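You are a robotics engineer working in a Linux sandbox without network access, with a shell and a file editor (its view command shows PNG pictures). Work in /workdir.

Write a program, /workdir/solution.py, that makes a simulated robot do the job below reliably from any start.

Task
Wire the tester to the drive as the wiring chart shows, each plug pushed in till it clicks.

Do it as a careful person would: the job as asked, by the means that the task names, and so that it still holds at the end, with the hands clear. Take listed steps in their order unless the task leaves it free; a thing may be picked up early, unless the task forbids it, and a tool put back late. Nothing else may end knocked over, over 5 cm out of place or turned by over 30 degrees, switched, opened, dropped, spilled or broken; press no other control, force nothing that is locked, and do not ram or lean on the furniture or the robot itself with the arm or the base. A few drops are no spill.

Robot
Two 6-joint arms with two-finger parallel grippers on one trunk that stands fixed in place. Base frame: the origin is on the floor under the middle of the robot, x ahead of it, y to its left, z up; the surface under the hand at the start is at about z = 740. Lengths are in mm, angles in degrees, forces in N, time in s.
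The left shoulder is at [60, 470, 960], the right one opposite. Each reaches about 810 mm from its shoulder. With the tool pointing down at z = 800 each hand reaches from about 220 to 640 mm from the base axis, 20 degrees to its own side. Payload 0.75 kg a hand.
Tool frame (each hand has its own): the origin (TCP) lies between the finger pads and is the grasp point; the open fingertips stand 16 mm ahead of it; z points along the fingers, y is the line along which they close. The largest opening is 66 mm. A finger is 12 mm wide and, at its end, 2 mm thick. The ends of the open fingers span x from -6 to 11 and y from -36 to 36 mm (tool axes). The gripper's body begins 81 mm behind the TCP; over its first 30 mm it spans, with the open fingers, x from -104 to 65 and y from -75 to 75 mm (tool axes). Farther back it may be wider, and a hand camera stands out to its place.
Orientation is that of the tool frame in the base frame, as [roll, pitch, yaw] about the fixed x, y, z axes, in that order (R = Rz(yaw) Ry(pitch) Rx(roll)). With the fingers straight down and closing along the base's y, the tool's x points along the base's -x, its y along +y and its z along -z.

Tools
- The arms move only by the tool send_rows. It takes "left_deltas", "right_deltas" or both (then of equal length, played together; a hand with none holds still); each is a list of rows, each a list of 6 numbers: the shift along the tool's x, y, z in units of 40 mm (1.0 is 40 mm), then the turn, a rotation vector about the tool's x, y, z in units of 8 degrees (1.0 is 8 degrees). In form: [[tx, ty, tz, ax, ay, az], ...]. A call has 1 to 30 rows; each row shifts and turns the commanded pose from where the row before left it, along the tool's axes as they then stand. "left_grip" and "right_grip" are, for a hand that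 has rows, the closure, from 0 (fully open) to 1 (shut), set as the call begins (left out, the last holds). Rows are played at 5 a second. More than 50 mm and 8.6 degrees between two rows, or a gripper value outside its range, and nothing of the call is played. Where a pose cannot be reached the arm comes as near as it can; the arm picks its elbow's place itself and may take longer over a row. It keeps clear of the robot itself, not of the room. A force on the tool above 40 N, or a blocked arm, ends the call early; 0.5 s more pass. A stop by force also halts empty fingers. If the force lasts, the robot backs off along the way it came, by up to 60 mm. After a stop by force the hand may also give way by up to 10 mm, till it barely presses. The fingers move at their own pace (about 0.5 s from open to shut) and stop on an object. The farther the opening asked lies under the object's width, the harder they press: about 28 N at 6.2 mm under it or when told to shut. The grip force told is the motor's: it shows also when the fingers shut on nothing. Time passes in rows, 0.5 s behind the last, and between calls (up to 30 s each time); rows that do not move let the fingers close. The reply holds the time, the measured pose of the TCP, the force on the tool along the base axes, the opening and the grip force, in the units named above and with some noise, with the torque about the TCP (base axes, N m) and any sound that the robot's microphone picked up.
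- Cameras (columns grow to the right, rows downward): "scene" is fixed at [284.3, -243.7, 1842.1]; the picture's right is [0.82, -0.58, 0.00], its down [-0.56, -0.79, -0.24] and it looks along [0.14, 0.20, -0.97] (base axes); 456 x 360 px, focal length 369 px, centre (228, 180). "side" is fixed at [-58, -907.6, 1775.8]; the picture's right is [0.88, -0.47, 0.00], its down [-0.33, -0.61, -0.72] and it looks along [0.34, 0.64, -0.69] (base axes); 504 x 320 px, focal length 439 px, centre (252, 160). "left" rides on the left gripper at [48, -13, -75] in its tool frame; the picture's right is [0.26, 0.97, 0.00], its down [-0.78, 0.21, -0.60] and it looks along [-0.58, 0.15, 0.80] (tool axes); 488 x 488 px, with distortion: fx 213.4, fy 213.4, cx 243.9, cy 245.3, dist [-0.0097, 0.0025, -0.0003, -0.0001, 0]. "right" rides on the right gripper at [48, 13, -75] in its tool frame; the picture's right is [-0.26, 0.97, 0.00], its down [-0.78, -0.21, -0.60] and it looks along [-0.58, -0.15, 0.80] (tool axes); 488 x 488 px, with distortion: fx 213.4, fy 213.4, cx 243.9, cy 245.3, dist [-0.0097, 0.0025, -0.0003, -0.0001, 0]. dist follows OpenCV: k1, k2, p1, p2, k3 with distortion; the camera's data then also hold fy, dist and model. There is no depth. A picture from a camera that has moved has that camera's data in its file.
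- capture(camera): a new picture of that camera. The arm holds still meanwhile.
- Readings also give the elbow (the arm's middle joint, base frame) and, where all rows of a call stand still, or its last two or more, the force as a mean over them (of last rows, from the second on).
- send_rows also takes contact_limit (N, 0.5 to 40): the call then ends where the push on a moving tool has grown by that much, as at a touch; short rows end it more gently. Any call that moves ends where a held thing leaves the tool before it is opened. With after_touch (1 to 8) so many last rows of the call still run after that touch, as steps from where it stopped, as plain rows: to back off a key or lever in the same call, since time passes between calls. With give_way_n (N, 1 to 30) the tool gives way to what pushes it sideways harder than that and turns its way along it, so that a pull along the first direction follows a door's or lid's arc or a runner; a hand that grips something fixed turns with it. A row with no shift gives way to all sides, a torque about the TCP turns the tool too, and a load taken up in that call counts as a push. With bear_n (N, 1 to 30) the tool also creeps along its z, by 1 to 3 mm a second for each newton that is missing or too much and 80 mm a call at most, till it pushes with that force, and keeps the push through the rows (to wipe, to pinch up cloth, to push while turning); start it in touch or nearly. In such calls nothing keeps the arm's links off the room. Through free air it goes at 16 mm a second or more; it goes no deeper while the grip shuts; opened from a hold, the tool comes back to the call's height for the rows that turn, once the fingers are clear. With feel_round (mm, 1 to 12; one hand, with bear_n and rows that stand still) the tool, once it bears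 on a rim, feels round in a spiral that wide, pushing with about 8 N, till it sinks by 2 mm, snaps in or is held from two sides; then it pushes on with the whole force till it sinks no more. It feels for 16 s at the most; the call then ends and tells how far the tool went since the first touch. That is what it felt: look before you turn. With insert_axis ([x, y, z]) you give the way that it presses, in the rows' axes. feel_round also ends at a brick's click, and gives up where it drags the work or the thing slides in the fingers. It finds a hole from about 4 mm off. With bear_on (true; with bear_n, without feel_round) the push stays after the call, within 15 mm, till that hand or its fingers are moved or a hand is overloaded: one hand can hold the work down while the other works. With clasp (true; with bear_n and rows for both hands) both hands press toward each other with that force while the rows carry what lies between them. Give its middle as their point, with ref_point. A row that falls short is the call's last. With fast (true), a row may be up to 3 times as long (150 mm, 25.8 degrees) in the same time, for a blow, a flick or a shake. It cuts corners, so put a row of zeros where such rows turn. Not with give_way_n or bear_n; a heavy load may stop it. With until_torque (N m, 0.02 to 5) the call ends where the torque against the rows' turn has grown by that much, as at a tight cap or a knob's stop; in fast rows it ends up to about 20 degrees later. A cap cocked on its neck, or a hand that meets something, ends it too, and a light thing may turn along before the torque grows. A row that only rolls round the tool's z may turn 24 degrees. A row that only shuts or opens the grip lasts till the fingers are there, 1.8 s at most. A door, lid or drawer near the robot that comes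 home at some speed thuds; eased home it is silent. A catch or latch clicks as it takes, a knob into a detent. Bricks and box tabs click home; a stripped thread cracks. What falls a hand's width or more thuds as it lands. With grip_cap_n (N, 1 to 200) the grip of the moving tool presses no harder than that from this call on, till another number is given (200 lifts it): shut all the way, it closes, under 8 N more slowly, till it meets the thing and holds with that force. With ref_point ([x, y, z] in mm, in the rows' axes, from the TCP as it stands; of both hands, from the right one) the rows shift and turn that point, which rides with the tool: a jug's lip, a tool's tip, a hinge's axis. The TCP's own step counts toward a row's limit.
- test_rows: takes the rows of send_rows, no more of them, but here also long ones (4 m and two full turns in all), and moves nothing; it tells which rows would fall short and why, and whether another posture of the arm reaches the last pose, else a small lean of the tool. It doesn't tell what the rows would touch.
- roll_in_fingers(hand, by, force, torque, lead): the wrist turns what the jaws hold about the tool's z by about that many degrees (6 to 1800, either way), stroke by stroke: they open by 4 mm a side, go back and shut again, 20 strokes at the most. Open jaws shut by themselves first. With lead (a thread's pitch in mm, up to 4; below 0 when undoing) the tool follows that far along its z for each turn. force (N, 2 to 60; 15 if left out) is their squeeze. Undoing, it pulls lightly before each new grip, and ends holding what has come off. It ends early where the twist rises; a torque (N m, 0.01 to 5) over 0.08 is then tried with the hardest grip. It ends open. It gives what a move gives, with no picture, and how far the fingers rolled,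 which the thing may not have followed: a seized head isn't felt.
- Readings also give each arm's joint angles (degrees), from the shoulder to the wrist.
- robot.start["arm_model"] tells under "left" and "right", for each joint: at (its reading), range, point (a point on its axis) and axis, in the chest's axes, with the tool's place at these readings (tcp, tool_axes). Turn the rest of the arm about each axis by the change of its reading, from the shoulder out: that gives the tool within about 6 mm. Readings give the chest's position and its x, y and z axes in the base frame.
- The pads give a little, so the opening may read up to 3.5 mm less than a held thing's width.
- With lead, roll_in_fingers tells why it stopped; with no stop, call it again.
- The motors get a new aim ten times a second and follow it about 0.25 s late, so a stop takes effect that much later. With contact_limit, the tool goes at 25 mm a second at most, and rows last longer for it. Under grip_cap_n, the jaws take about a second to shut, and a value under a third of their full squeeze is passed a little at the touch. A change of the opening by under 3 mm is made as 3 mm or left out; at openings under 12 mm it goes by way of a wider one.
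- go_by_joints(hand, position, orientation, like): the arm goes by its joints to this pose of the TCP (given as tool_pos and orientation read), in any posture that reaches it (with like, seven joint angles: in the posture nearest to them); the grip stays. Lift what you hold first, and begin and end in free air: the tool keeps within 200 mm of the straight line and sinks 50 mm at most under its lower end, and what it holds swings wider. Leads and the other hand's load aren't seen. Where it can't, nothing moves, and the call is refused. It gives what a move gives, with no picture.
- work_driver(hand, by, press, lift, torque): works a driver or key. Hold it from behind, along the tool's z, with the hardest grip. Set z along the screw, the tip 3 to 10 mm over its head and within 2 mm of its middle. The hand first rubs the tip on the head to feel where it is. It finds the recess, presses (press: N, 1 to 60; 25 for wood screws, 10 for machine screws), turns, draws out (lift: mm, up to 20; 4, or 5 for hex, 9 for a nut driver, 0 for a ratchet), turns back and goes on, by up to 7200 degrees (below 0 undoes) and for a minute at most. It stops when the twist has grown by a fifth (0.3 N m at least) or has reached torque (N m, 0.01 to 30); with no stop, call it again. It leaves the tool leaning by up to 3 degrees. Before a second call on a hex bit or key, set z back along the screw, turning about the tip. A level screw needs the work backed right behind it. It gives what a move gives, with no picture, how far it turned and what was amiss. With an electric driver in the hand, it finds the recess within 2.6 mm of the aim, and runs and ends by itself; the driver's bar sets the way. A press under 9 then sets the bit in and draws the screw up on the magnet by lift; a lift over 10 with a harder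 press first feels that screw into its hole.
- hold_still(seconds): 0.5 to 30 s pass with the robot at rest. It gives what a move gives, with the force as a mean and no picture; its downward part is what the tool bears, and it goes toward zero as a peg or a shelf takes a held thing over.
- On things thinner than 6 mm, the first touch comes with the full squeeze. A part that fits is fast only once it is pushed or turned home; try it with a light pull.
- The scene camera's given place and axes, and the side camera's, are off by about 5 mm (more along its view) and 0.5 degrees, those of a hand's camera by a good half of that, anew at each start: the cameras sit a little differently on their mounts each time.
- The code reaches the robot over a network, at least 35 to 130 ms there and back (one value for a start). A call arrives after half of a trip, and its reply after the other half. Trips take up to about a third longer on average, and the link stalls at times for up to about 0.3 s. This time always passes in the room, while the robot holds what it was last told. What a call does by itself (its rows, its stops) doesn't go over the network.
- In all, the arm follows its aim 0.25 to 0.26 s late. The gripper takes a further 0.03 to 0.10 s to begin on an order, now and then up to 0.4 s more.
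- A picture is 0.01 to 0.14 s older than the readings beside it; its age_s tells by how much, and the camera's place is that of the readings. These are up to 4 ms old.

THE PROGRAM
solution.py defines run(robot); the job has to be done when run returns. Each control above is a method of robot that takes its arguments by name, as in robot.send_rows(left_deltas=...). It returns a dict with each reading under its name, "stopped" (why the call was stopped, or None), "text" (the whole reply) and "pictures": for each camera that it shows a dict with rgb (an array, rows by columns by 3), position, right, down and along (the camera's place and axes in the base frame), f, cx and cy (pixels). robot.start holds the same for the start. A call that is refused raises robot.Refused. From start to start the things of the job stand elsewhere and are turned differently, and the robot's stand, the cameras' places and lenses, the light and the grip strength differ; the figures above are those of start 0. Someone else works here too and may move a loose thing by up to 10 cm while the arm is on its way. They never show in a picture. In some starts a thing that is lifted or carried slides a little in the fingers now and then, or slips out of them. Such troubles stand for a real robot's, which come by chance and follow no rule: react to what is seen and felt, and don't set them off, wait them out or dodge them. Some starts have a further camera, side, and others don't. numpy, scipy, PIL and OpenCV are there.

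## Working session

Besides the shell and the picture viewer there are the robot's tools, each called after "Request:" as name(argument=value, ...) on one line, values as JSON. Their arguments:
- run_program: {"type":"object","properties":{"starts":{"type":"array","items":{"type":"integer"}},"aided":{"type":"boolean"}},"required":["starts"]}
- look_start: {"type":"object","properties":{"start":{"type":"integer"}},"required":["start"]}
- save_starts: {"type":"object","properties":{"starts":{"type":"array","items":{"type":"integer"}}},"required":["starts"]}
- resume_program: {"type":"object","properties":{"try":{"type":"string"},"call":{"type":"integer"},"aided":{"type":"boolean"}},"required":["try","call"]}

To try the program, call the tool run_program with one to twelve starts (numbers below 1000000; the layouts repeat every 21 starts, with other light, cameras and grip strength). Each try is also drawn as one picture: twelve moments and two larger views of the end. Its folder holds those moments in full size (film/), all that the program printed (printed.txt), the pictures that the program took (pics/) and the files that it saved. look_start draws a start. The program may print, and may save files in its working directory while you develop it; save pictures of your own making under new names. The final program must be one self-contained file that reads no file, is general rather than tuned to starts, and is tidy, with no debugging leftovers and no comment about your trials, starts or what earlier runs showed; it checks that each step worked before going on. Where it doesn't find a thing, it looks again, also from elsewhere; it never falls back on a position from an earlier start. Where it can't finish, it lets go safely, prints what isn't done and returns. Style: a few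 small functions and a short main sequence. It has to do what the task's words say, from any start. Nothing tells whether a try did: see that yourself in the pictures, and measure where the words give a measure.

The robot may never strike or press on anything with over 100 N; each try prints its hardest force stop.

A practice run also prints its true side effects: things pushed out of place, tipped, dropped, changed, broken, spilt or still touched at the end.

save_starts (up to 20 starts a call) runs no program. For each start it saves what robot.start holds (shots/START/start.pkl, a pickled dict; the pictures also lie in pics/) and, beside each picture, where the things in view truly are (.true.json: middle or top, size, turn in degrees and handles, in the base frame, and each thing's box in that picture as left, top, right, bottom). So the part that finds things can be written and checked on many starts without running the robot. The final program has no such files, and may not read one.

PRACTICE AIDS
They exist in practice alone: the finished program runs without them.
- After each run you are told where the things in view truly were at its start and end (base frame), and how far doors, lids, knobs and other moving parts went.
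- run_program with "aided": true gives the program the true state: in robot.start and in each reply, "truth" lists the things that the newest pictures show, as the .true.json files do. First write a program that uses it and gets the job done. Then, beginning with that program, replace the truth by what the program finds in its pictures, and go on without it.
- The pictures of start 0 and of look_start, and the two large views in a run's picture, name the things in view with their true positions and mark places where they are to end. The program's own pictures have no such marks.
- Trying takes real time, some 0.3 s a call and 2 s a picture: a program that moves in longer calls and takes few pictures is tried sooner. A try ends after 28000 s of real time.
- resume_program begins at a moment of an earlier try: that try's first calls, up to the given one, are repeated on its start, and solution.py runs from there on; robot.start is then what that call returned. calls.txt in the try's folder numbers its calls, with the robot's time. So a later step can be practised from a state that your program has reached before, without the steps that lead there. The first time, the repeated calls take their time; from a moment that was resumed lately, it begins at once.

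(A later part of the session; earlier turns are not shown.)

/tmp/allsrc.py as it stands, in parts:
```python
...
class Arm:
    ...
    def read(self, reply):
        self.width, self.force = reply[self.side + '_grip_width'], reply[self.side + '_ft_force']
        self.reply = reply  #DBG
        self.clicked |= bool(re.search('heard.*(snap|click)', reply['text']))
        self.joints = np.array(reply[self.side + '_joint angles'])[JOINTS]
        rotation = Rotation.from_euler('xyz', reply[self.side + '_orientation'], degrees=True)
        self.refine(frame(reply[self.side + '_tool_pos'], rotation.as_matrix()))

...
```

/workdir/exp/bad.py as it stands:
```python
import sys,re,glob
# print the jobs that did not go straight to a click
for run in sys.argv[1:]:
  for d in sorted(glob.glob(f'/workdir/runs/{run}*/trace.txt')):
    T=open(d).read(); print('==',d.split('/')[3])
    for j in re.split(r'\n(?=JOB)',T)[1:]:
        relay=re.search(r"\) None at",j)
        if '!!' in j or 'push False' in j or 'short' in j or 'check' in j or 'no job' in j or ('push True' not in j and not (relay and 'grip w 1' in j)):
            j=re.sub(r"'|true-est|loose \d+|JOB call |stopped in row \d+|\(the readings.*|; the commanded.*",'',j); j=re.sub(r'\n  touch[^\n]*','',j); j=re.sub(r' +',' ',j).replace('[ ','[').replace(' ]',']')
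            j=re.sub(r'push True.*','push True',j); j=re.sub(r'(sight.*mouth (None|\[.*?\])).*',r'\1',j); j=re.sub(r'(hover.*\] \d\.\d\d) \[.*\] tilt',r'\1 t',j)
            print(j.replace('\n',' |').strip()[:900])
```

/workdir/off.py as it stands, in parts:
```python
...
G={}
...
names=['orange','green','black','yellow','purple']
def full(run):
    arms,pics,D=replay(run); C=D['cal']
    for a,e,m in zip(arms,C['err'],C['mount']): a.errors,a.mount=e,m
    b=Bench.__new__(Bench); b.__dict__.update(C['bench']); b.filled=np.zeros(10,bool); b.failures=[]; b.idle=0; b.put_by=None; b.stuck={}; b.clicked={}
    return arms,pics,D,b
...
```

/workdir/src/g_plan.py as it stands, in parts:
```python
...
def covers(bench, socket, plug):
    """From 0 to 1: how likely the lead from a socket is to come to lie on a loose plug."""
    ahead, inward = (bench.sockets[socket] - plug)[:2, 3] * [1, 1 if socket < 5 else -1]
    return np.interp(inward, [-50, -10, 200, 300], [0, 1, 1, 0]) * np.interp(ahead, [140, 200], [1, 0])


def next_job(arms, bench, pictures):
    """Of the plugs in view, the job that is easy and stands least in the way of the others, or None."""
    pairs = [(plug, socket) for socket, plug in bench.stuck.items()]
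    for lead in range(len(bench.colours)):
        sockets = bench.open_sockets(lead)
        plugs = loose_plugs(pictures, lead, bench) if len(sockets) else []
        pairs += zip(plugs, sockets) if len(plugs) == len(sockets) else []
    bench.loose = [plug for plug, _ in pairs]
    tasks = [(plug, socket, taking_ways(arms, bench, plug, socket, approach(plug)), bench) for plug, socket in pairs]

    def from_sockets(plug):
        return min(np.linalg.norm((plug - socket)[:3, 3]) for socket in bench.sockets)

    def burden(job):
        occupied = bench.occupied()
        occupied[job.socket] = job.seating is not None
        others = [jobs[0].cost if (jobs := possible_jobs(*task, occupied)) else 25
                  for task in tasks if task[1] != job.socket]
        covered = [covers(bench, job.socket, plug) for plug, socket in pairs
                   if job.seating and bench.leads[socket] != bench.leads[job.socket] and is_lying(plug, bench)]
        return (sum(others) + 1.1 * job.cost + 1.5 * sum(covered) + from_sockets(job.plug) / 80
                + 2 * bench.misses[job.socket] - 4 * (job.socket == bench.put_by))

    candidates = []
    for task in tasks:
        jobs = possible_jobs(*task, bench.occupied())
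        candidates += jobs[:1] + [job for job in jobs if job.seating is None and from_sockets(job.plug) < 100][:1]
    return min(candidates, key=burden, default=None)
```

View /workdir/v/a.png

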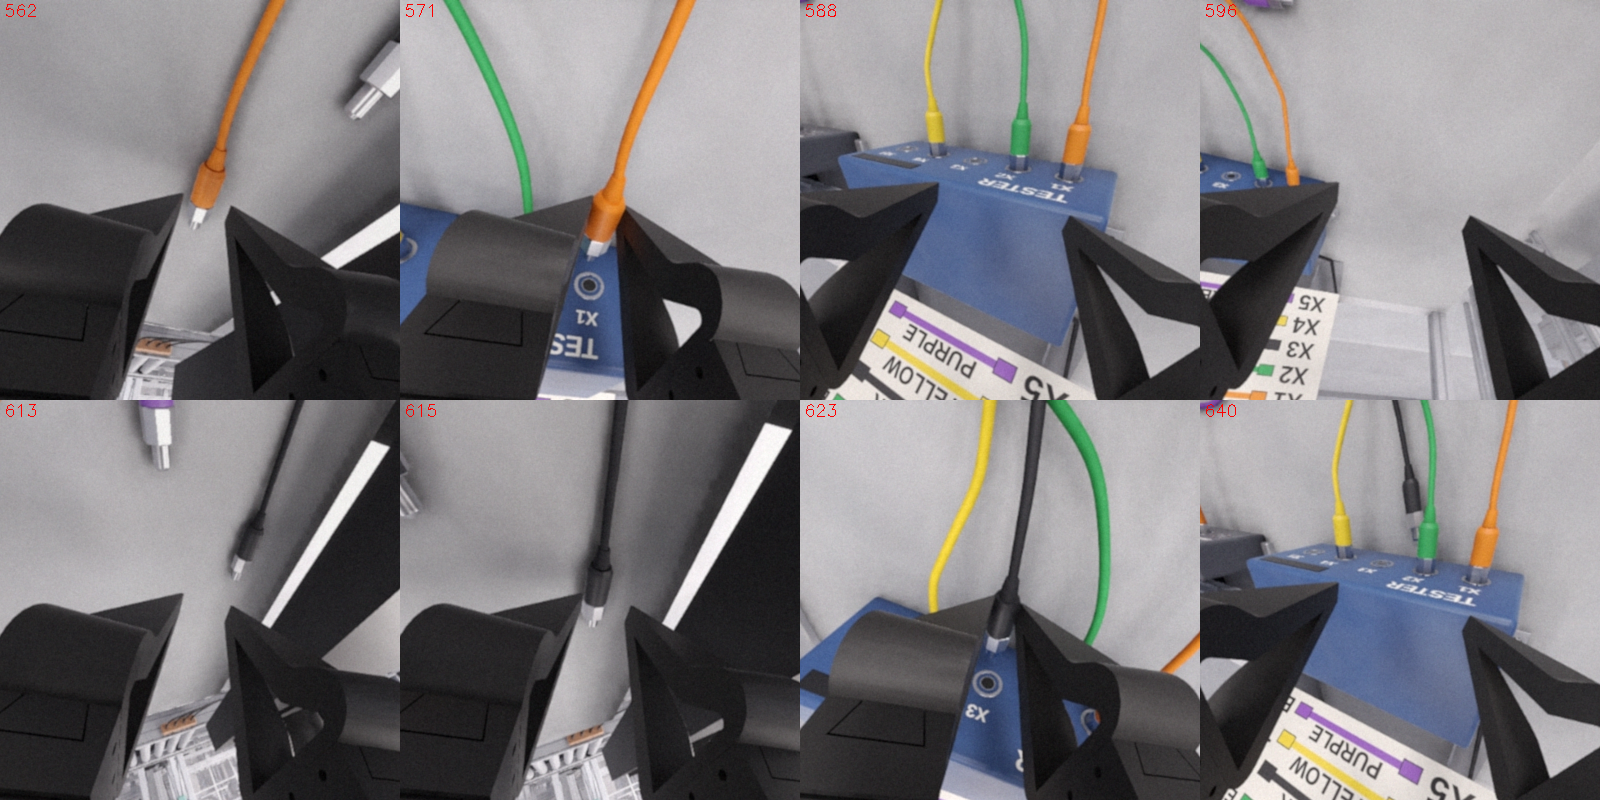

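```bash
cd /workdir && cat exp/plan_sim.py | head -50; cat > /tmp/a.py <<'E'
from off import *
import off
arms,pics,D,b=full('031_start102')
src=open('src/g_plan.py').read()
src=src[src.index('def next_job'):].replace("    return min(candidates, key=burden, default=None)","    return [(burden(j),j) for j in candidates]")
exec(src,off.G)
for n in [n for n in D['notes'] if n[1]=='job'][2:4]:
    b.filled=n[3].copy()
    R=off.G['next_job'](arms,b,[p for p in pics if p.call<n[0]][-8:])
    print(n[0])
    for c,j in sorted(R,key=lambda r:r[0])[:6]: print('  %.1f'%c,names[b.leads[j.socket]],j.socket,'%.1f'%j.cost,j.seating is not None,j.plug[:2,3],[round(float(covers(b,j.socket,p)),1) for p in b.loose])
E
./py /tmp/a.py
```

```text
from off import *
SC=pickle.load(open('scene.pkl','rb'))
for s in map(int,sys.argv[1:]):
    arms,pics,D,C=surveyed(SURV[s]); t0=time.time()
    bench=Bench(SC[s]['rows'],SC[s]['cols'],np.array([0,1,2,3,4,2,0,4,1,3]))
    P={}; CO={}
    for f in glob.glob(f'/workdir/shots/{s}/pics/*.true.json'):
        for t in json.load(open(f))['things']:
            if 'lead' in t['name']: CO[names.index(t['name'].split()[0])]=np.array(t['corners'])
            if 'plug' in t['name']: P.setdefault(names.index(t['name'].split()[0]),{})[tuple(t['centre'])]=t['yaw']
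    loose={}
    for k,v in P.items():
        loose[k]=[]
        for n,(c,y) in enumerate(sorted(v.items(),key=lambda kv:-kv[0][1])):
            e=min(CO[k],key=lambda e:np.linalg.norm(e-c)); yaw=np.degrees(np.arctan2(c[1]-e[1],c[0]-e[0])); loose[k].append(frame([c[0],c[1],bench.table+LYING],turn(yaw*UP))@frame([-5.2,0,0]))
    G['loose_plugs']=lambda pics,lead,b: loose[lead]
    cache={}; tw=taking_ways
    def ctw(arms,b,plug,so,v):
        k=plug.tobytes()
        if k not in cache: cache[k]=tw(arms,b,plug,so,v)
        return cache[k]
    G['taking_ways']=ctw
    o=[]
    while True:
        job=next_job(arms,bench,[])
        if job is None: break
        lead=bench.leads[job.socket]
        if job.seating: bench.filled[job.socket]=True; loose[lead]=[p for p in loose[lead] if p is not job.plug]
        else: loose[lead]=[bench.sockets[job.socket]@frame((-170,0,LYING-44),turn((45 if job.socket<5 else -45)*UP)) if p is job.plug else p for p in loose[lead]]
        bench.put_by=None if job.seating else job.socket
        if len(o)>20: break
        t=job.taking
        o.append(f'TOW{job.socket}' if t is None else f'{t.arm.side[0]}{job.socket}:{job.cost:.0f}({t.tilt},{t.roll},{job.seating.roll if job.seating else "RELAY"})')
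    print(s,'%.0fs'%(time.time()-t0),*o)
205
  38.9 orange 6 0.8 True [ 346.48 -344.25] [0.0, 0.0, 0.0, 0.0, 0.0, 0.0, 0.0, 0.0]
  40.1 purple 4 2.1 True [276.49 159.16] [0.2, 0.0, 0.0, 0.0, 0.0, 0.0, 0.0, 0.0]
  40.1 black 5 1.7 True [ 238.84 -373.49] [0.0, 0.0, 0.0, 0.0, 0.0, 0.0, 0.0, 0.0]
  40.1 yellow 3 1.3 True [358.96 225.63] [0.0, 0.0, 0.0, 0.0, 0.0, 0.0, 0.0, 0.0]
  40.8 yellow 9 1.0 True [ 398.35 -376.97] [1.0, 0.3, 0.0, 0.0, 0.0, 1.0, 0.0, 0.0]
  41.4 purple 7 10.7 False [ 195.61 -419.99] [0.7, 0.0, 0.0, 0.0, 0.0, 0.0, 0.0, 0.0]
257
  39.0 yellow 9 1.1 True [ 398.53 -378.2 ] [0.2, 0.0, 0.0, 0.0, 1.0, 0.0, 0.0]
  39.7 purple 4 2.2 True [275.87 160.51] [0.0, 0.0, 0.0, 0.0, 0.0, 0.0, 0.0]
  39.9 black 5 1.9 True [ 238.93 -373.12] [0.0, 0.0, 0.0, 0.0, 0.0, 0.0, 0.0]
  40.0 yellow 3 1.3 True [358.72 225.28] [0.0, 0.0, 0.0, 0.0, 0.0, 0.0, 0.0]
  41.3 purple 7 10.8 False [ 195.33 -419.93] [0.0, 0.0, 0.0, 0.0, 0.0, 0.0, 0.0]
  41.8 black 2 13.8 False [202.16 211.29] [0.0, 0.0, 0.0, 0.0, 0.0, 0.0, 0.0]
```

```bash
cd /workdir && ./build && git diff --stat --no-index old/src031 src | tail -4
```

```text
1294 solution.py
bash: git: command not found
```

Request:
run_program(starts=[106,109,110,112,113,116,139,119,121,123,124,125], aided=true)

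```text
start 106: the program ran to its end; ended at 1110 s after 612 calls; force stops 0; side effects: none; picture: runs/036_start106/film.png
truly, at the start (base frame, mm): black lead middle [225.0, -228.0, 743.0]; black plug middle [208.0, 79.0, 747.0], turned -176.0 degrees; black plug middle [242.0, -535.0, 747.0], turned -176.0 degrees; purple lead middle [339.0, -109.0, 743.0]; purple plug middle [366.0, 197.0, 747.0], turned 177.0 degrees; purple plug middle [316.0, -416.0, 747.0], turned -5.0 degrees; orange lead middle [373.0, -279.0, 744.0]; orange plug middle [470.0, 3.0, 752.0], turned 136.0 degrees; orange plug middle [355.0, -584.0, 747.0], turned 0.0 degrees; yellow lead middle [402.0, -249.0, 743.0]; yellow plug middle [410.0, 59.0, 747.0], turned 179.0 degrees; yellow plug middle [394.0, -556.0, 747.0], turned -2.0 degrees; green lead middle [471.0, -114.0, 743.0]; green plug middle [471.0, 193.0, 747.0], turned -179.0 degrees; green plug middle [471.0, -422.0, 747.0], turned -1.0 degrees
truly, at the end (base frame, mm): black lead middle [325.0, -164.0, 762.0]; black plug middle [477.0, -30.0, 786.0], turned -92.0 degrees; black plug middle [477.0, -287.0, 785.0], turned -86.0 degrees; purple lead middle [342.0, -201.0, 758.0]; purple plug middle [477.0, -113.0, 785.0], turned -93.0 degrees; purple plug middle [477.0, -370.0, 785.0], turned -48.0 degrees; orange lead middle [376.0, -172.0, 758.0]; orange plug middle [478.0, 54.0, 785.0], turned 90.0 degrees; orange plug middle [477.0, -328.0, 785.0], turned -48.0 degrees; yellow lead middle [384.0, -245.0, 757.0]; yellow plug middle [477.0, -72.0, 786.0], turned 109.0 degrees; yellow plug middle [477.0, -454.0, 785.0], turned 94.0 degrees; green lead middle [398.0, -181.0, 754.0]; green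 plug middle [477.0, 12.0, 785.0], turned -139.0 degrees; green plug middle [477.0, -412.0, 784.0], turned 93.0 degrees
filled 10 jobs 10 pushes 11 ok 10 events 0 real 1735

start 109: the program ran to its end; ended at 1160 s after 623 calls; force stops 0; side effects: none; picture: runs/036_start109/film.png
truly, at the start (base frame, mm): black lead middle [247.0, -114.0, 743.0]; black plug middle [290.0, 190.0, 747.0], turned 173.0 degrees; black plug middle [204.0, -418.0, 747.0], turned 172.0 degrees; purple lead middle [314.0, -84.0, 743.0]; purple plug middle [333.0, 222.0, 747.0], turned 177.0 degrees; purple plug middle [294.0, -391.0, 747.0], turned -4.0 degrees; orange lead middle [328.0, -228.0, 743.0]; orange plug middle [343.0, 79.0, 747.0], turned 178.0 degrees; orange plug middle [312.0, -535.0, 747.0], turned -3.0 degrees; yellow lead middle [398.0, -190.0, 743.0]; yellow plug middle [390.0, 118.0, 747.0], turned -178.0 degrees; yellow plug middle [406.0, -497.0, 747.0], turned 1.0 degrees; green lead middle [470.0, -126.0, 743.0]; green plug middle [470.0, 182.0, 747.0], turned -180.0 degrees; green plug middle [469.0, -433.0, 747.0], turned -1.0 degrees
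truly, at the end (base frame, mm): black lead middle [329.0, -136.0, 760.0]; black plug middle [477.0, -29.0, 785.0], turned -101.0 degrees; black plug middle [477.0, -286.0, 785.0], turned -90.0 degrees; purple lead middle [349.0, -206.0, 759.0]; purple plug middle [477.0, -114.0, 786.0], turned 99.0 degrees; purple plug middle [477.0, -370.0, 785.0], turned 73.0 degrees; orange lead middle [357.0, -145.0, 757.0]; orange plug middle [477.0, 54.0, 784.0], turned -84.0 degrees; orange plug middle [477.0, -328.0, 785.0], turned -81.0 degrees; yellow lead middle [368.0, -247.0, 757.0]; yellow plug middle [477.0, -72.0, 785.0], turned 90.0 degrees; yellow plug middle [477.0, -454.0, 785.0], turned 85.0 degrees; green lead middle [376.0, -204.0, 757.0]; green plug middle [477.0, 12.0, 786.0], turned 104.0 degrees; green plug middle [477.0, -412.0, 786.0], turned 84.0 degrees
filled 10 jobs 10 pushes 12 ok 10 events 0 real 1919

start 110: the program ran to its end; ended at 1166 s after 636 calls; force stops 0; side effects: none; picture: runs/036_start110/film.png
truly, at the start (base frame, mm): black lead middle [298.0, -12.0, 743.0]; black plug middle [281.0, 295.0, 747.0], turned -176.0 degrees; black plug middle [316.0, -319.0, 747.0], turned -176.0 degrees; purple lead middle [371.0, -59.0, 744.0]; purple plug middle [413.0, 238.0, 747.0], turned -168.0 degrees; purple plug middle [347.0, -362.0, 747.0], turned -1.0 degrees; orange lead middle [369.0, -187.0, 743.0]; orange plug middle [385.0, 113.0, 748.0], turned 171.0 degrees; orange plug middle [360.0, -491.0, 747.0], turned -3.0 degrees; yellow lead middle [396.0, -36.0, 744.0]; yellow plug middle [363.0, 267.0, 747.0], turned -176.0 degrees; yellow plug middle [423.0, -341.0, 747.0], turned 6.0 degrees;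 green lead middle [522.0, -114.0, 743.0]; green plug middle [533.0, 194.0, 747.0], turned 178.0 degrees; green plug middle [511.0, -421.0, 747.0], turned -3.0 degrees
truly, at the end (base frame, mm): black lead middle [383.0, -79.0, 760.0]; black plug middle [527.0, 20.0, 786.0], turned -102.0 degrees; black plug middle [527.0, -236.0, 785.0], turned -96.0 degrees; purple lead middle [412.0, -133.0, 759.0]; purple plug middle [527.0, -64.0, 786.0], turned -94.0 degrees; purple plug middle [527.0, -320.0, 785.0], turned 79.0 degrees; orange lead middle [408.0, -104.0, 756.0]; orange plug middle [527.0, 104.0, 785.0], turned -67.0 degrees; orange plug middle [527.0, -278.0, 784.0], turned -119.0 degrees; yellow lead middle [414.0, -191.0, 757.0]; yellow plug middle [527.0, -22.0, 785.0], turned -88.0 degrees; yellow plug middle [527.0, -404.0, 786.0], turned 82.0 degrees; green lead middle [424.0, -155.0, 756.0]; green plug middle [527.0, 62.0, 785.0], turned 88.0 degrees; green plug middle [527.0, -361.0, 785.0], turned 89.0 degrees
filled 10 jobs 10 pushes 12 ok 10 events 0 real 1978

start 112: the program ran to its end; ended at 1153 s after 602 calls; force stops 0; side effects: none; picture: runs/036_start112/film.png
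truly, at the start (base frame, mm): black lead middle [276.0, -70.0, 743.0]; black plug middle [268.0, 237.0, 747.0], turned -178.0 degrees; black plug middle [283.0, -377.0, 747.0], turned -178.0 degrees; purple lead middle [406.0, 22.0, 743.0]; purple plug middle [398.0, 329.0, 747.0], turned -178.0 degrees; purple plug middle [415.0, -285.0, 747.0], turned 1.0 degrees; orange lead middle [331.0, -54.0, 743.0]; orange plug middle [335.0, 253.0, 747.0], turned 180.0 degrees; orange plug middle [326.0, -362.0, 747.0], turned -1.0 degrees; yellow lead middle [474.0, -6.0, 744.0]; yellow plug middle [505.0, 296.0, 747.0], turned -178.0 degrees; yellow plug middle [460.0, -307.0, 747.0], turned -5.0 degrees; green lead middle [489.0, -120.0, 743.0]; green plug middle [473.0, 185.0, 747.0], turned 179.0 degrees; green plug middle [507.0, -425.0, 747.0], turned 2.0 degrees
truly, at the end (base frame, mm): black lead middle [377.0, -51.0, 758.0]; black plug middle [527.0, 70.0, 785.0], turned -107.0 degrees; black plug middle [527.0, -186.0, 785.0], turned -90.0 degrees; purple lead middle [417.0, -95.0, 761.0]; purple plug middle [527.0, -14.0, 785.0], turned -88.0 degrees; purple plug middle [527.0, -270.0, 786.0], turned 56.0 degrees; orange lead middle [398.0, -40.0, 757.0]; orange plug middle [527.0, 154.0, 785.0], turned 92.0 degrees; orange plug middle [527.0, -228.0, 784.0], turned 103.0 degrees; yellow lead middle [449.0, -120.0, 759.0]; yellow plug middle [527.0, 28.0, 785.0], turned -92.0 degrees; yellow plug middle [527.0, -354.0, 785.0], turned -94.0 degrees; green lead middle [448.0, -110.0, 755.0]; green plug middle [527.0, 112.0, 785.0], turned 89.0 degrees; green plug middle [527.0, -312.0, 785.0], turned 88.0 degrees
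filled 10 jobs 10 pushes 10 ok 10 events 0 real 1773

start 113: the program ran to its end; ended at 1137 s after 620 calls; force stops 0; side effects: none; picture: runs/036_start113/film.png
truly, at the start (base frame, mm): black lead middle [216.0, -161.0, 743.0]; black plug middle [206.0, 146.0, 747.0], turned -177.0 degrees; black plug middle [226.0, -468.0, 747.0], turned -178.0 degrees; purple lead middle [335.0, -128.0, 745.0]; purple plug middle [319.0, 173.0, 747.0], turned -7.0 degrees; purple plug middle [318.0, -426.0, 747.0], turned 166.0 degrees; orange lead middle [319.0, -190.0, 743.0]; orange plug middle [358.0, 115.0, 747.0], turned 179.0 degrees; orange plug middle [274.0, -495.0, 747.0], turned -8.0 degrees; yellow lead middle [395.0, -100.0, 743.0]; yellow plug middle [400.0, 207.0, 747.0], turned 180.0 degrees; yellow plug middle [391.0, -407.0, 748.0], turned -92.0 degrees; green lead middle [416.0, -223.0, 743.0]; green plug middle [464.0, 81.0, 747.0], turned 172.0 degrees; green plug middle [369.0, -527.0, 747.0], turned -10.0 degrees
truly, at the end (base frame, mm): black lead middle [325.0, -152.0, 760.0]; black plug middle [477.0, -30.0, 785.0], turned -91.0 degrees; black plug middle [477.0, -286.0, 785.0], turned -89.0 degrees; purple lead middle [357.0, -194.0, 761.0]; purple plug middle [477.0, -114.0, 785.0], turned -89.0 degrees; purple plug middle [477.0, -370.0, 785.0], turned -89.0 degrees; orange lead middle [363.0, -146.0, 757.0]; orange plug middle [477.0, 54.0, 784.0], turned -85.0 degrees; orange plug middle [477.0, -328.0, 785.0], turned -103.0 degrees; yellow lead middle [377.0, -242.0, 758.0]; yellow plug middle [477.0, -72.0, 785.0], turned 89.0 degrees; yellow plug middle [477.0, -454.0, 785.0], turned 82.0 degrees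; green lead middle [385.0, -206.0, 755.0]; green plug middle [477.0, 12.0, 785.0], turned 91.0 degrees; green plug middle [477.0, -412.0, 785.0], turned -71.0 degrees
filled 10 jobs 10 pushes 12 ok 10 events 0 real 1812

start 116: the program ran to its end; ended at 1195 s after 646 calls; force stops 0; side effects: none; picture: runs/036_start116/film.png
truly, at the start (base frame, mm): black lead middle [241.0, -93.0, 744.0]; black plug middle [207.0, 212.0, 747.0], turned -173.0 degrees; black plug middle [281.0, -399.0, 748.0], turned -86.0 degrees; purple lead middle [404.0, -320.0, 743.0]; purple plug middle [365.0, -15.0, 747.0], turned -172.0 degrees; purple plug middle [444.0, -625.0, 747.0], turned 7.0 degrees; orange lead middle [292.0, -171.0, 743.0]; orange plug middle [343.0, 130.0, 747.0], turned 170.0 degrees; orange plug middle [232.0, -467.0, 747.0], turned 179.0 degrees; yellow lead middle [469.0, -89.0, 743.0]; yellow plug middle [465.0, 218.0, 747.0], turned -179.0 degrees; yellow plug middle [467.0, -397.0, 747.0], turned -2.0 degrees; green lead middle [455.0, -230.0, 743.0]; green plug middle [453.0, 78.0, 747.0], turned -179.0 degrees; green plug middle [458.0, -538.0, 747.0], turned 0.0 degrees; wiring chart middle [768.0, -195.0, 913.0], turned -88.0 degrees
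truly, at the end (base frame, mm): black lead middle [327.0, -146.0, 759.0]; black plug middle [477.0, -29.0, 786.0], turned -93.0 degrees; black plug middle [477.0, -286.0, 785.0], turned -103.0 degrees; purple lead middle [404.0, -293.0, 758.0]; purple plug middle [477.0, -114.0, 785.0], turned -74.0 degrees; purple plug middle [477.0, -370.0, 785.0], turned -89.0 degrees; orange lead middle [351.0, -140.0, 757.0]; orange plug middle [477.0, 54.0, 785.0], turned 33.0 degrees; orange plug middle [477.0, -328.0, 785.0], turned -89.0 degrees; yellow lead middle [411.0, -230.0, 757.0]; yellow plug middle [477.0, -72.0, 785.0], turned -113.0 degrees; yellow plug middle [477.0, -454.0, 785.0], turned 90.0 degrees; green lead middle [405.0, -202.0, 757.0]; green plug middle [477.0, 11.0, 785.0], turned 95.0 degrees; green plug middle [477.0, -412.0, 785.0], turned -81.0 degrees
filled 10 jobs 11 pushes 10 ok 10 events 1 real 1902

start 139: the program ran to its end; ended at 1262 s after 711 calls; force stops 0; side effects: none; picture: runs/036_start139/film.png
truly, at the start (base frame, mm): black lead middle [223.0, -153.0, 743.0]; black plug middle [231.0, 155.0, 747.0], turned 180.0 degrees; black plug middle [215.0, -460.0, 747.0], turned 179.0 degrees; purple lead middle [353.0, -217.0, 743.0]; purple plug middle [296.0, 85.0, 747.0], turned -163.0 degrees; purple plug middle [404.0, -521.0, 747.0], turned 10.0 degrees; orange lead middle [303.0, -43.0, 743.0]; orange plug middle [273.0, 263.0, 747.0], turned -174.0 degrees; orange plug middle [333.0, -350.0, 747.0], turned 5.0 degrees; yellow lead middle [376.0, -38.0, 744.0]; yellow plug middle [419.0, 263.0, 747.0], turned 176.0 degrees; yellow plug middle [246.0, -304.0, 747.0], turned -49.0 degrees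; green lead middle [460.0, -116.0, 743.0]; green plug middle [497.0, 188.0, 747.0], turned 166.0 degrees; green plug middle [426.0, -421.0, 747.0], turned -8.0 degrees
truly, at the end (base frame, mm): black lead middle [326.0, -97.0, 761.0]; black plug middle [477.0, 20.0, 785.0], turned -89.0 degrees; black plug middle [477.0, -236.0, 785.0], turned -90.0 degrees; purple lead middle [370.0, -203.0, 758.0]; purple plug middle [477.0, -64.0, 785.0], turned -89.0 degrees; purple plug middle [477.0, -320.0, 785.0], turned -98.0 degrees; orange lead middle [361.0, -89.0, 762.0]; orange plug middle [477.0, 104.0, 785.0], turned 91.0 degrees; orange plug middle [477.0, -278.0, 785.0], turned 99.0 degrees; yellow lead middle [389.0, -177.0, 764.0]; yellow plug middle [477.0, -22.0, 784.0], turned 90.0 degrees; yellow plug middle [477.0, -404.0, 785.0], turned -90.0 degrees; green lead middle [365.0, -159.0, 757.0]; green plug middle [477.0, 62.0, 785.0], turned 88.0 degrees; green plug middle [477.0, -362.0, 785.0], turned 96.0 degrees
filled 10 jobs 11 pushes 14 ok 10 events 0 real 2048

start 119: the program ran to its end; ended at 1206 s after 661 calls; force stops 0; side effects: none; picture: runs/036_start119/film.png
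truly, at the start (base frame, mm): black lead middle [284.0, -9.0, 743.0]; black plug middle [242.0, 295.0, 747.0], turned -171.0 degrees; black plug middle [327.0, -314.0, 747.0], turned -172.0 degrees; purple lead middle [442.0, -250.0, 743.0]; purple plug middle [463.0, 57.0, 747.0], turned 177.0 degrees; purple plug middle [421.0, -556.0, 747.0], turned -4.0 degrees; orange lead middle [407.0, -139.0, 743.0]; orange plug middle [413.0, 168.0, 747.0], turned 179.0 degrees; orange plug middle [401.0, -446.0, 747.0], turned -2.0 degrees; yellow lead middle [511.0, -39.0, 743.0]; yellow plug middle [512.0, 269.0, 747.0], turned -180.0 degrees; yellow plug middle [511.0, -346.0, 747.0], turned 0.0 degrees; green lead middle [488.0, -143.0, 743.0]; green plug middle [480.0, 164.0, 747.0], turned -178.0 degrees; green plug middle [496.0, -451.0, 747.0], turned 1.0 degrees
truly, at the end (base frame, mm): black lead middle [379.0, -89.0, 758.0]; black plug middle [527.0, 20.0, 785.0], turned -89.0 degrees; black plug middle [527.0, -236.0, 785.0], turned -99.0 degrees; purple lead middle [430.0, -231.0, 764.0]; purple plug middle [527.0, -64.0, 785.0], turned 91.0 degrees; purple plug middle [526.0, -320.0, 786.0], turned 59.0 degrees; orange lead middle [419.0, -112.0, 759.0]; orange plug middle [527.0, 104.0, 785.0], turned 56.0 degrees; orange plug middle [527.0, -278.0, 785.0], turned 90.0 degrees; yellow lead middle [441.0, -169.0, 764.0]; yellow plug middle [527.0, -21.0, 786.0], turned -97.0 degrees; yellow plug middle [527.0, -404.0, 784.0], turned -88.0 degrees; green lead middle [433.0, -153.0, 756.0]; green plug middle [527.0, 62.0, 785.0], turned 99.0 degrees; green plug middle [526.0, -362.0, 785.0], turned 90.0 degrees
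filled 10 jobs 11 pushes 12 ok 10 events 0 real 1868

start 121: the program ran to its end; ended at 1203 s after 657 calls; force stops 0; side effects: none; picture: runs/036_start121/film.png
truly, at the start (base frame, mm): black lead middle [298.0, 28.0, 744.0]; black plug middle [380.0, 316.0, 747.0], turned -10.0 degrees; black plug middle [181.0, -239.0, 748.0], turned 175.0 degrees; purple lead middle [278.0, -69.0, 743.0]; purple plug middle [283.0, 238.0, 747.0], turned 180.0 degrees; purple plug middle [274.0, -377.0, 747.0], turned -3.0 degrees; orange lead middle [339.0, -165.0, 744.0]; orange plug middle [255.0, 127.0, 748.0], turned -65.0 degrees; orange plug middle [367.0, -470.0, 747.0], turned 3.0 degrees; yellow lead middle [401.0, -97.0, 743.0]; yellow plug middle [395.0, 210.0, 747.0], turned -179.0 degrees; yellow plug middle [406.0, -405.0, 747.0], turned 1.0 degrees; green lead middle [472.0, -156.0, 743.0]; green plug middle [466.0, 151.0, 747.0], turned -178.0 degrees; green plug middle [479.0, -463.0, 747.0], turned 1.0 degrees
truly, at the end (base frame, mm): black lead middle [349.0, -28.0, 756.0]; black plug middle [477.0, 70.0, 784.0], turned -65.0 degrees; black plug middle [477.0, -186.0, 785.0], turned 90.0 degrees; purple lead middle [338.0, -111.0, 757.0]; purple plug middle [477.0, -14.0, 785.0], turned -90.0 degrees; purple plug middle [477.0, -270.0, 785.0], turned -92.0 degrees; orange lead middle [358.0, -59.0, 761.0]; orange plug middle [477.0, 154.0, 785.0], turned -89.0 degrees; orange plug middle [477.0, -228.0, 785.0], turned 22.0 degrees; yellow lead middle [391.0, -134.0, 757.0]; yellow plug middle [477.0, 28.0, 785.0], turned -86.0 degrees; yellow plug middle [477.0, -354.0, 785.0], turned -104.0 degrees; green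 lead middle [396.0, -104.0, 752.0]; green plug middle [477.0, 112.0, 785.0], turned 91.0 degrees; green plug middle [477.0, -312.0, 786.0], turned 87.0 degrees
filled 10 jobs 11 pushes 11 ok 10 events 1 real 2001

start 123: the program ran to its end; ended at 1616 s after 842 calls; force stops 0; side effects: none; picture: runs/036_start123/film.png
truly, at the start (base frame, mm): black lead middle [235.0, -83.0, 744.0]; black plug middle [203.0, 219.0, 747.0], turned -177.0 degrees; black plug middle [243.0, -378.0, 748.0], turned -117.0 degrees; purple lead middle [268.0, -136.0, 743.0]; purple plug middle [280.0, 167.0, 747.0], turned -9.0 degrees; purple plug middle [196.0, -423.0, 747.0], turned -34.0 degrees; orange lead middle [405.0, -50.0, 743.0]; orange plug middle [459.0, 251.0, 747.0], turned 171.0 degrees; orange plug middle [351.0, -350.0, 747.0], turned -177.0 degrees; yellow lead middle [384.0, -74.0, 744.0]; yellow plug middle [360.0, 232.0, 747.0], turned -176.0 degrees; yellow plug middle [403.0, -381.0, 747.0], turned -1.0 degrees; green lead middle [461.0, -148.0, 743.0]; green plug middle [482.0, 157.0, 747.0], turned 168.0 degrees; green plug middle [470.0, -455.0, 747.0], turned 1.0 degrees
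truly, at the end (base frame, mm): black lead middle [325.0, -104.0, 757.0]; black plug middle [477.0, 20.0, 784.0], turned -86.0 degrees; black plug middle [477.0, -235.0, 784.0], turned -104.0 degrees; purple lead middle [334.0, -156.0, 760.0]; purple plug middle [477.0, -64.0, 785.0], turned -79.0 degrees; purple plug middle [477.0, -320.0, 785.0], turned -91.0 degrees; orange lead middle [355.0, -95.0, 756.0]; orange plug middle [477.0, 104.0, 785.0], turned 87.0 degrees; orange plug middle [477.0, -278.0, 785.0], turned 97.0 degrees; yellow lead middle [359.0, -179.0, 759.0]; yellow plug middle [477.0, -22.0, 785.0], turned -90.0 degrees; yellow plug middle [477.0, -403.0, 785.0], turned 79.0 degrees; green lead middle [406.0, -148.0, 755.0]; green plug middle [477.0, 62.0, 785.0], turned 89.0 degrees; green plug middle [477.0, -362.0, 785.0], turned -69.0 degrees
filled 10 jobs 17 pushes 10 ok 10 events 2 real 2388

start 124: the program ran to its end; ended at 1257 s after 688 calls; force stops 0; side effects: none; picture: runs/036_start124/film.png
truly, at the start (base frame, mm): black lead middle [205.0, 16.0, 743.0]; black plug middle [229.0, 323.0, 747.0], turned 176.0 degrees; black plug middle [181.0, -290.0, 747.0], turned 176.0 degrees; purple lead middle [288.0, -101.0, 743.0]; purple plug middle [273.0, 206.0, 747.0], turned -177.0 degrees; purple plug middle [303.0, -408.0, 747.0], turned 2.0 degrees; orange lead middle [338.0, -141.0, 743.0]; orange plug middle [333.0, 166.0, 747.0], turned -179.0 degrees; orange plug middle [343.0, -449.0, 747.0], turned 1.0 degrees; yellow lead middle [433.0, -9.0, 743.0]; yellow plug middle [471.0, 292.0, 747.0], turned 175.0 degrees; yellow plug middle [388.0, -306.0, 747.0], turned -1.0 degrees; green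 lead middle [432.0, -152.0, 744.0]; green plug middle [418.0, 155.0, 747.0], turned 2.0 degrees; green plug middle [447.0, -459.0, 747.0], turned -98.0 degrees
truly, at the end (base frame, mm): black lead middle [340.0, -22.0, 760.0]; black plug middle [477.0, 70.0, 785.0], turned 86.0 degrees; black plug middle [477.0, -187.0, 785.0], turned -87.0 degrees; purple lead middle [327.0, -136.0, 758.0]; purple plug middle [477.0, -14.0, 785.0], turned -89.0 degrees; purple plug middle [477.0, -270.0, 785.0], turned -174.0 degrees; orange lead middle [410.0, -62.0, 771.0]; orange plug middle [477.0, 153.0, 786.0], turned 134.0 degrees; orange plug middle [477.0, -229.0, 785.0], turned -77.0 degrees; yellow lead middle [398.0, -129.0, 757.0]; yellow plug middle [477.0, 28.0, 785.0], turned -113.0 degrees; yellow plug middle [477.0, -353.0, 786.0], turned -80.0 degrees; green lead middle [394.0, -108.0, 756.0]; green plug middle [477.0, 112.0, 785.0], turned 87.0 degrees; green plug middle [477.0, -312.0, 784.0], turned 98.0 degrees
filled 10 jobs 12 pushes 11 ok 10 events 0 real 2052

start 125: the program ran to its end; ended at 1193 s after 646 calls; force stops 0; side effects: none; picture: runs/036_start125/film.png
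truly, at the start (base frame, mm): black lead middle [224.0, -100.0, 743.0]; black plug middle [255.0, 205.0, 747.0], turned 175.0 degrees; black plug middle [192.0, -406.0, 747.0], turned 175.0 degrees; purple lead middle [308.0, -144.0, 743.0]; purple plug middle [302.0, 163.0, 747.0], turned -178.0 degrees; purple plug middle [314.0, -452.0, 747.0], turned 1.0 degrees; orange lead middle [359.0, -61.0, 743.0]; orange plug middle [349.0, 246.0, 747.0], turned -178.0 degrees; orange plug middle [370.0, -368.0, 747.0], turned 2.0 degrees; yellow lead middle [402.0, -112.0, 743.0]; yellow plug middle [401.0, 196.0, 747.0], turned -179.0 degrees; yellow plug middle [403.0, -419.0, 747.0], turned 0.0 degrees; green lead middle [469.0, -84.0, 743.0]; green plug middle [472.0, 224.0, 747.0], turned 180.0 degrees; green plug middle [465.0, -391.0, 747.0], turned -1.0 degrees
truly, at the end (base frame, mm): black lead middle [337.0, -81.0, 762.0]; black plug middle [477.0, 20.0, 785.0], turned -90.0 degrees; black plug middle [477.0, -236.0, 785.0], turned -90.0 degrees; purple lead middle [327.0, -186.0, 759.0]; purple plug middle [477.0, -63.0, 786.0], turned -97.0 degrees; purple plug middle [477.0, -320.0, 785.0], turned 80.0 degrees; orange lead middle [356.0, -82.0, 757.0]; orange plug middle [477.0, 104.0, 785.0], turned 66.0 degrees; orange plug middle [477.0, -278.0, 785.0], turned 94.0 degrees; yellow lead middle [383.0, -193.0, 756.0]; yellow plug middle [477.0, -22.0, 785.0], turned -90.0 degrees; yellow plug middle [477.0, -404.0, 785.0], turned 95.0 degrees; green lead middle [370.0, -146.0, 757.0]; green plug middle [477.0, 62.0, 785.0], turned 91.0 degrees; green plug middle [477.0, -362.0, 785.0], turned 91.0 degrees
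filled 10 jobs 11 pushes 11 ok 10 events 0 real 1996
```

```bash
cd /workdir; grep -c short runs/036_*/trace.txt | tr '\n' ' ' | sed 's/runs\/036_start//g; s/\/trace.txt//g'; echo; grep -h '!!' runs/036_*/trace.txt | cut -c1-120; python3 exp/bad.py 036_start123 | sed -E 's/\| hover[^|]*//g' | cut -c1-260; ./build final; awk 'length>120' solution.py | wc -l; grep -n -i -E "trace|DBG|start [0-9]|trial|debug|open\(" solution.py; python3 -m pyflakes solution.py 2>&1 | head -5; diff old/final030.py solution.py | grep -c '^[<>]'
```

```text
106:0 109:0 110:2 112:0 113:0 116:0 119:0 121:0 123:0 124:0 125:0 139:2 
  !! rise -3.9
  !! rise 54.5
  !! rise 10.8
   !! call 778 stopped in row 8 (left hand): the held thing left the tool; the commanded pose is now the measured one
== 036_start123
307 green s8 cost 6.1 (right, 13, 24) (right, 13, 0) at [463.5 -446.2 750.2] [-89.6 -0.]  | grip w 13.7 27.1 hold [-0.3 14.4 12.9] y0.6 err [-0.5 0.3 -0.2] | !! rise 10.8 | sight hold [0.9 -0.3 -1.3] y1.3 0.96 mouth [-0. -0. -0.3]
553 black s2 cost 1.5 (right, 20, 0) (right, 20, 12) at [305.8 -163.2 750.2] [-63.1 -0.]  
673 black s2 cost 2.0 (right, 13, 0) (right, 13, 12) at [322.5 -186.4 750.2] [-58.4 -0.]  | grip w 4.1 27.4 hold [0.9 10.4 13.6] y8.9 err [-6.7 -5.6 0.3]
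711 black s2 cost 2.4 (right, 13, -12) (right, 13, 12) at [319.4 -188.1 750.2] [-54. -0.]  
739 black s2 cost 5.2 (right, 13, -24) (right, 13, 12) at [252.4 -109.7 750.2] [-65.3 -0.]  
768 black s2 cost 18.6 (left, 0, 36) None at [198. 216.2 750.2] [81.2 -0.]  | grip w 12.6 27.0 hold [-0.8 14.5 -0.1] y0.1 err [0.2 -0.8 0.3] | !! call 778 (left hand): the held thing left the tool
1200 solution.py
0
python3.13: No module named pyflakes
55
```

```bash
cd /workdir && sed -n 10,36p src/h_work.py; cat src/b_calib.py src/d_chart.py | grep -v '#DBG' | head -150
```

```text
def holds_plug(arm):
    return 12.0 < arm.width < 15.2


def lower(arm, goal, bearable):
    """Lower the hand step by step. Returns False where something holds it up with more than the bearable force."""
    height = 16
    for _ in range(8):
        step = max(height - 5, 0)
        moved = arm.move(raised(goal, step), rest=2)
        height = (arm.pose() - goal)[2, 3]
        if not moved or (height > step + 3 and arm.force[2] > bearable):
            break
        if step == 0 and height < 3:
            return height < 0.8 or arm.move(goal, rest=2, grip=18)
    return False


def lower_and_shut(arm, pose, aside):
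    """Lower the open fingers to a pose, a little aside of it if something stops them, and shut them."""
    bearable = max(arm.force[2], 3) + 5.5
    for shift in (0, 3, -3):
        goal = frame(shift * aside) @ pose
        if lower(arm, goal, bearable):
            return arm.grip(0)
        trace('short', arm, goal)  #DBG
        arm.move(raised(goal, 16))


# ---------------------------------------------------------------- calibration

ERROR_SPREAD = np.array([2, 1, 1, 4, 2, 4] + [2.0] * 3 + [0.35] * 3 + [0.8] * 3)


def matched_rays(first, second):
    """Rays, in each camera's axes, to features that both pictures show."""
    for picture in (first, second):
        if picture.features is None:
            finder = cv2.SIFT_create(1200, contrastThreshold=0.015, enable_precise_upscale=True)
            spots, looks = finder.detectAndCompute(cv2.normalize(picture.grey, None, 0, 255, cv2.NORM_MINMAX),
                                                   picture.clear(7))
            picture.features = np.array([spot.pt for spot in spots]), looks
    if min(len(first.features[0]), len(second.features[0])) < 15:
        return None
    pairs = cv2.BFMatcher().knnMatch(first.features[1], second.features[1], k=2)
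    pairs = np.array([(a.queryIdx, a.trainIdx) for a, b in pairs if a.distance < 0.68 * b.distance])
    if len(pairs) < 15:
        return None
    here, there = first.rays(first.features[0][pairs[:, 0]]), second.rays(second.features[0][pairs[:, 1]])
    agree = cv2.findEssentialMat(here[:, :2] / here[:, 2:], there[:, :2] / there[:, 2:], np.eye(3),
                                 cv2.RANSAC, 0.999, 0.004)[1]
    if agree is None or agree.sum() < 12:
        return None
    return here[agree.ravel() > 0], there[agree.ravel() > 0]


def calibrate(arms, pictures):
    """Set the arms' errors so that the rays to the same feature meet. Returns the points where they do."""
    found = [(i, k, matched_rays(pictures[i], pictures[k]))
             for i, k in itertools.combinations(range(len(pictures)), 2)]
    found = [(i, k, *rays) for i, k, rays in found if rays is not None]
    one, other = (np.concatenate([np.full(len(pair[2]), pair[n]) for pair in found]) for n in (0, 1))
    here, there = (np.concatenate([pair[n] for pair in found]) for n in (2, 3))
    weight = np.concatenate([np.full(len(pair[2]), (1 + len(pair[2]) / 15) ** -0.5) for pair in found])

    def sights(errors):
        for arm, own in zip(arms, errors.reshape(2, -1)):
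            arm.errors = own * ERROR_SPREAD
        cameras = np.array([picture.camera() for picture in pictures])
        return (cameras[one, :3, 3], cameras[other, :3, 3] - cameras[one, :3, 3],
                np.einsum('nij,nj->ni', cameras[one, :3, :3], here),
                np.einsum('nij,nj->ni', cameras[other, :3, :3], there))

    def misses(errors):
        _, base, a, b = sights(errors)
        across_a, across_b = np.cross(base, a), np.cross(base, b)
        size = np.sqrt((across_a ** 2 + across_b ** 2).sum(1) + 25)
        return pictures[0].matrix[0, 0] * (across_a * b).sum(1) / size

    errors = np.concatenate([arm.errors / ERROR_SPREAD for arm in arms])
    for tolerance in (30, 10, 4, 2, 1, 0.6, 0.4, 0.4, 0.4):
        miss = misses(errors)
        trust = weight / np.hypot(miss, tolerance) * 1.5
        slopes = np.transpose([(misses(errors + step) - miss) * trust / 1e-3 for step in 1e-3 * np.eye(30)])
        errors = errors - np.linalg.solve(slopes.T @ slopes + np.eye(30), slopes.T @ (miss * trust) + errors)
    eye, base, a, b = sights(errors)
    normal = np.cross(a, b)
    points = eye + a * ((np.cross(base, b) * normal).sum(1) / (normal ** 2).sum(1))[:, None]
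    return points[(np.abs(misses(errors)) < 0.7) & (np.linalg.norm(normal, axis=1) > 0.15)]


# ---------------------------------------------------------------- wiring chart

def chart_plane(points, behind):
    """Middle and normal of the leaning plane behind the sockets that holds the most feature points."""
    offset = points - behind
    points = points[(offset[:, 0] > 120) & (offset[:, 0] < 500) & (abs(offset[:, 1]) < 450) & (offset[:, 2] > -20)]
    best = np.zeros(len(points), bool)
    for trio in points[np.random.default_rng(0).integers(len(points), size=(1500, 3))]:
        normal = np.cross(trio[1] - trio[0], trio[2] - trio[0])
        size = np.linalg.norm(normal)
        if abs(normal[0]) > 0.7 * size > 0:
            best = max(best, abs((points - trio[0]) @ normal) < 3 * size, key=np.sum)
    middle = points[best].mean(0)
    normal = np.linalg.svd(points[best] - middle, full_matrices=False)[2][2]
    return middle, normal * np.sign(normal[0])


def flat_view(pictures, points, shade):
    """The pictures blended on a sheet, near ones counting most; each is scaled so that this percentile is 1."""
    total, weights = 0, 1e-30
    for picture in pictures:
        flat, seen = picture.sample(picture.rgb, points)
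        if seen.mean() > 0.2:
            weight = seen[..., None] * np.linalg.norm(points - picture.camera()[:3, 3], axis=2, keepdims=True) ** -8
            total, weights = total + weight * flat / np.percentile(flat[seen], shade, axis=0), weights + weight
    return np.where(weights > 1e-29, total / weights, 1.0).astype(np.float32)


def word(ink):
    """The lettering in a strip, stretched to a fixed size, as a unit vector."""
    parts, _ = ndimage.label(ink > 0.45 * np.percentile(ink, 97))
    cut = np.r_[parts[0], parts[-1], parts[:, 0], parts[:, -1], 0]
    down, across = np.nonzero(~np.isin(parts, cut))
    if len(down) < 20:
        return np.zeros(64 * 16)
    crop = ink[down.min():down.max() + 1, across.min():across.max() + 1]
    crop = cv2.GaussianBlur(cv2.resize(crop, (64, 16), interpolation=cv2.INTER_AREA), (0, 0), 1.0)
    return unit((crop - crop.mean()).ravel())


def chart_rows(pictures, middle, normal):
    """Each row of the chart from the top down: the lead's colour and the words at its two ends."""
    right = unit(np.cross(normal, UP))
    flat = flat_view(pictures, sheet(middle, right, np.cross(normal, right), 560, 460, 1.0), 75)
    paper = cv2.morphologyEx(flat, cv2.MORPH_CLOSE, np.ones((35, 35)))
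    ink = 1 - (flat / cv2.blur(paper, (15, 15))).min(2)
    bars, _ = ndimage.label(cv2.morphologyEx(ink, cv2.MORPH_OPEN, np.ones((3, 61))) > 0.3)
    rows = []
    for high, wide in ndimage.find_objects(bars):
        y, left, right = (high.start + high.stop) // 2, wide.start, wide.stop
        if 130 < right - left < 260 and high.stop - high.start < 25 and 85 < left < right < 500 and 25 < y < 435:
            colour = np.median(flat[y - 1:y + 2, left:right], axis=(0, 1)) / np.median(paper[y, left:right], axis=0)
            strip = ink[y - 24:y + 24]
            rows.append((colour, word(strip[:, left - 85:left - 3]), word(strip[:, right + 3:right + 125])))
    return rows


def label(pictures, socket, inward):
    """The word above a socket."""
    near = [p for p in pictures if unit(socket - p.camera()[:3, 3]) @ inward > 0.6]
    points = sheet(socket + 23 * UP, np.cross(inward, UP), -UP, 42, 18, 0.25)
    return word(flat_view(near, points, 30).mean(2) - 1)


def read_chart(pictures, chart, rows):
    """The leads' colours and the lead for each socket, or None if a word can't be made out."""
    lines = chart_rows([p for p in pictures if p.camera()[2, 3] > rows[0][0, 2] + 150], *chart)
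    if len(lines) != len(rows[0]):
        return None
    colours, *words = (np.array(column) for column in zip(*lines))
    leads = []
    for row, ends in zip(rows, words):
        likeness = np.array([label(pictures, socket, inward_of(row)) for socket in row]) @ ends.T
        sockets, own = linear_sum_assignment(-likeness)
        if likeness[sockets, own].min() < 0.5:
            return None
        leads += list(own)
    return colours, np.array(leads)
```

```bash
cd /workdir && cp solution.py old/final037.py && rm -rf old/src037 && cp -r src old/src037 && md5sum solution.py
```

```text
3749aa769854698984075816ef29a9b6  solution.py
```

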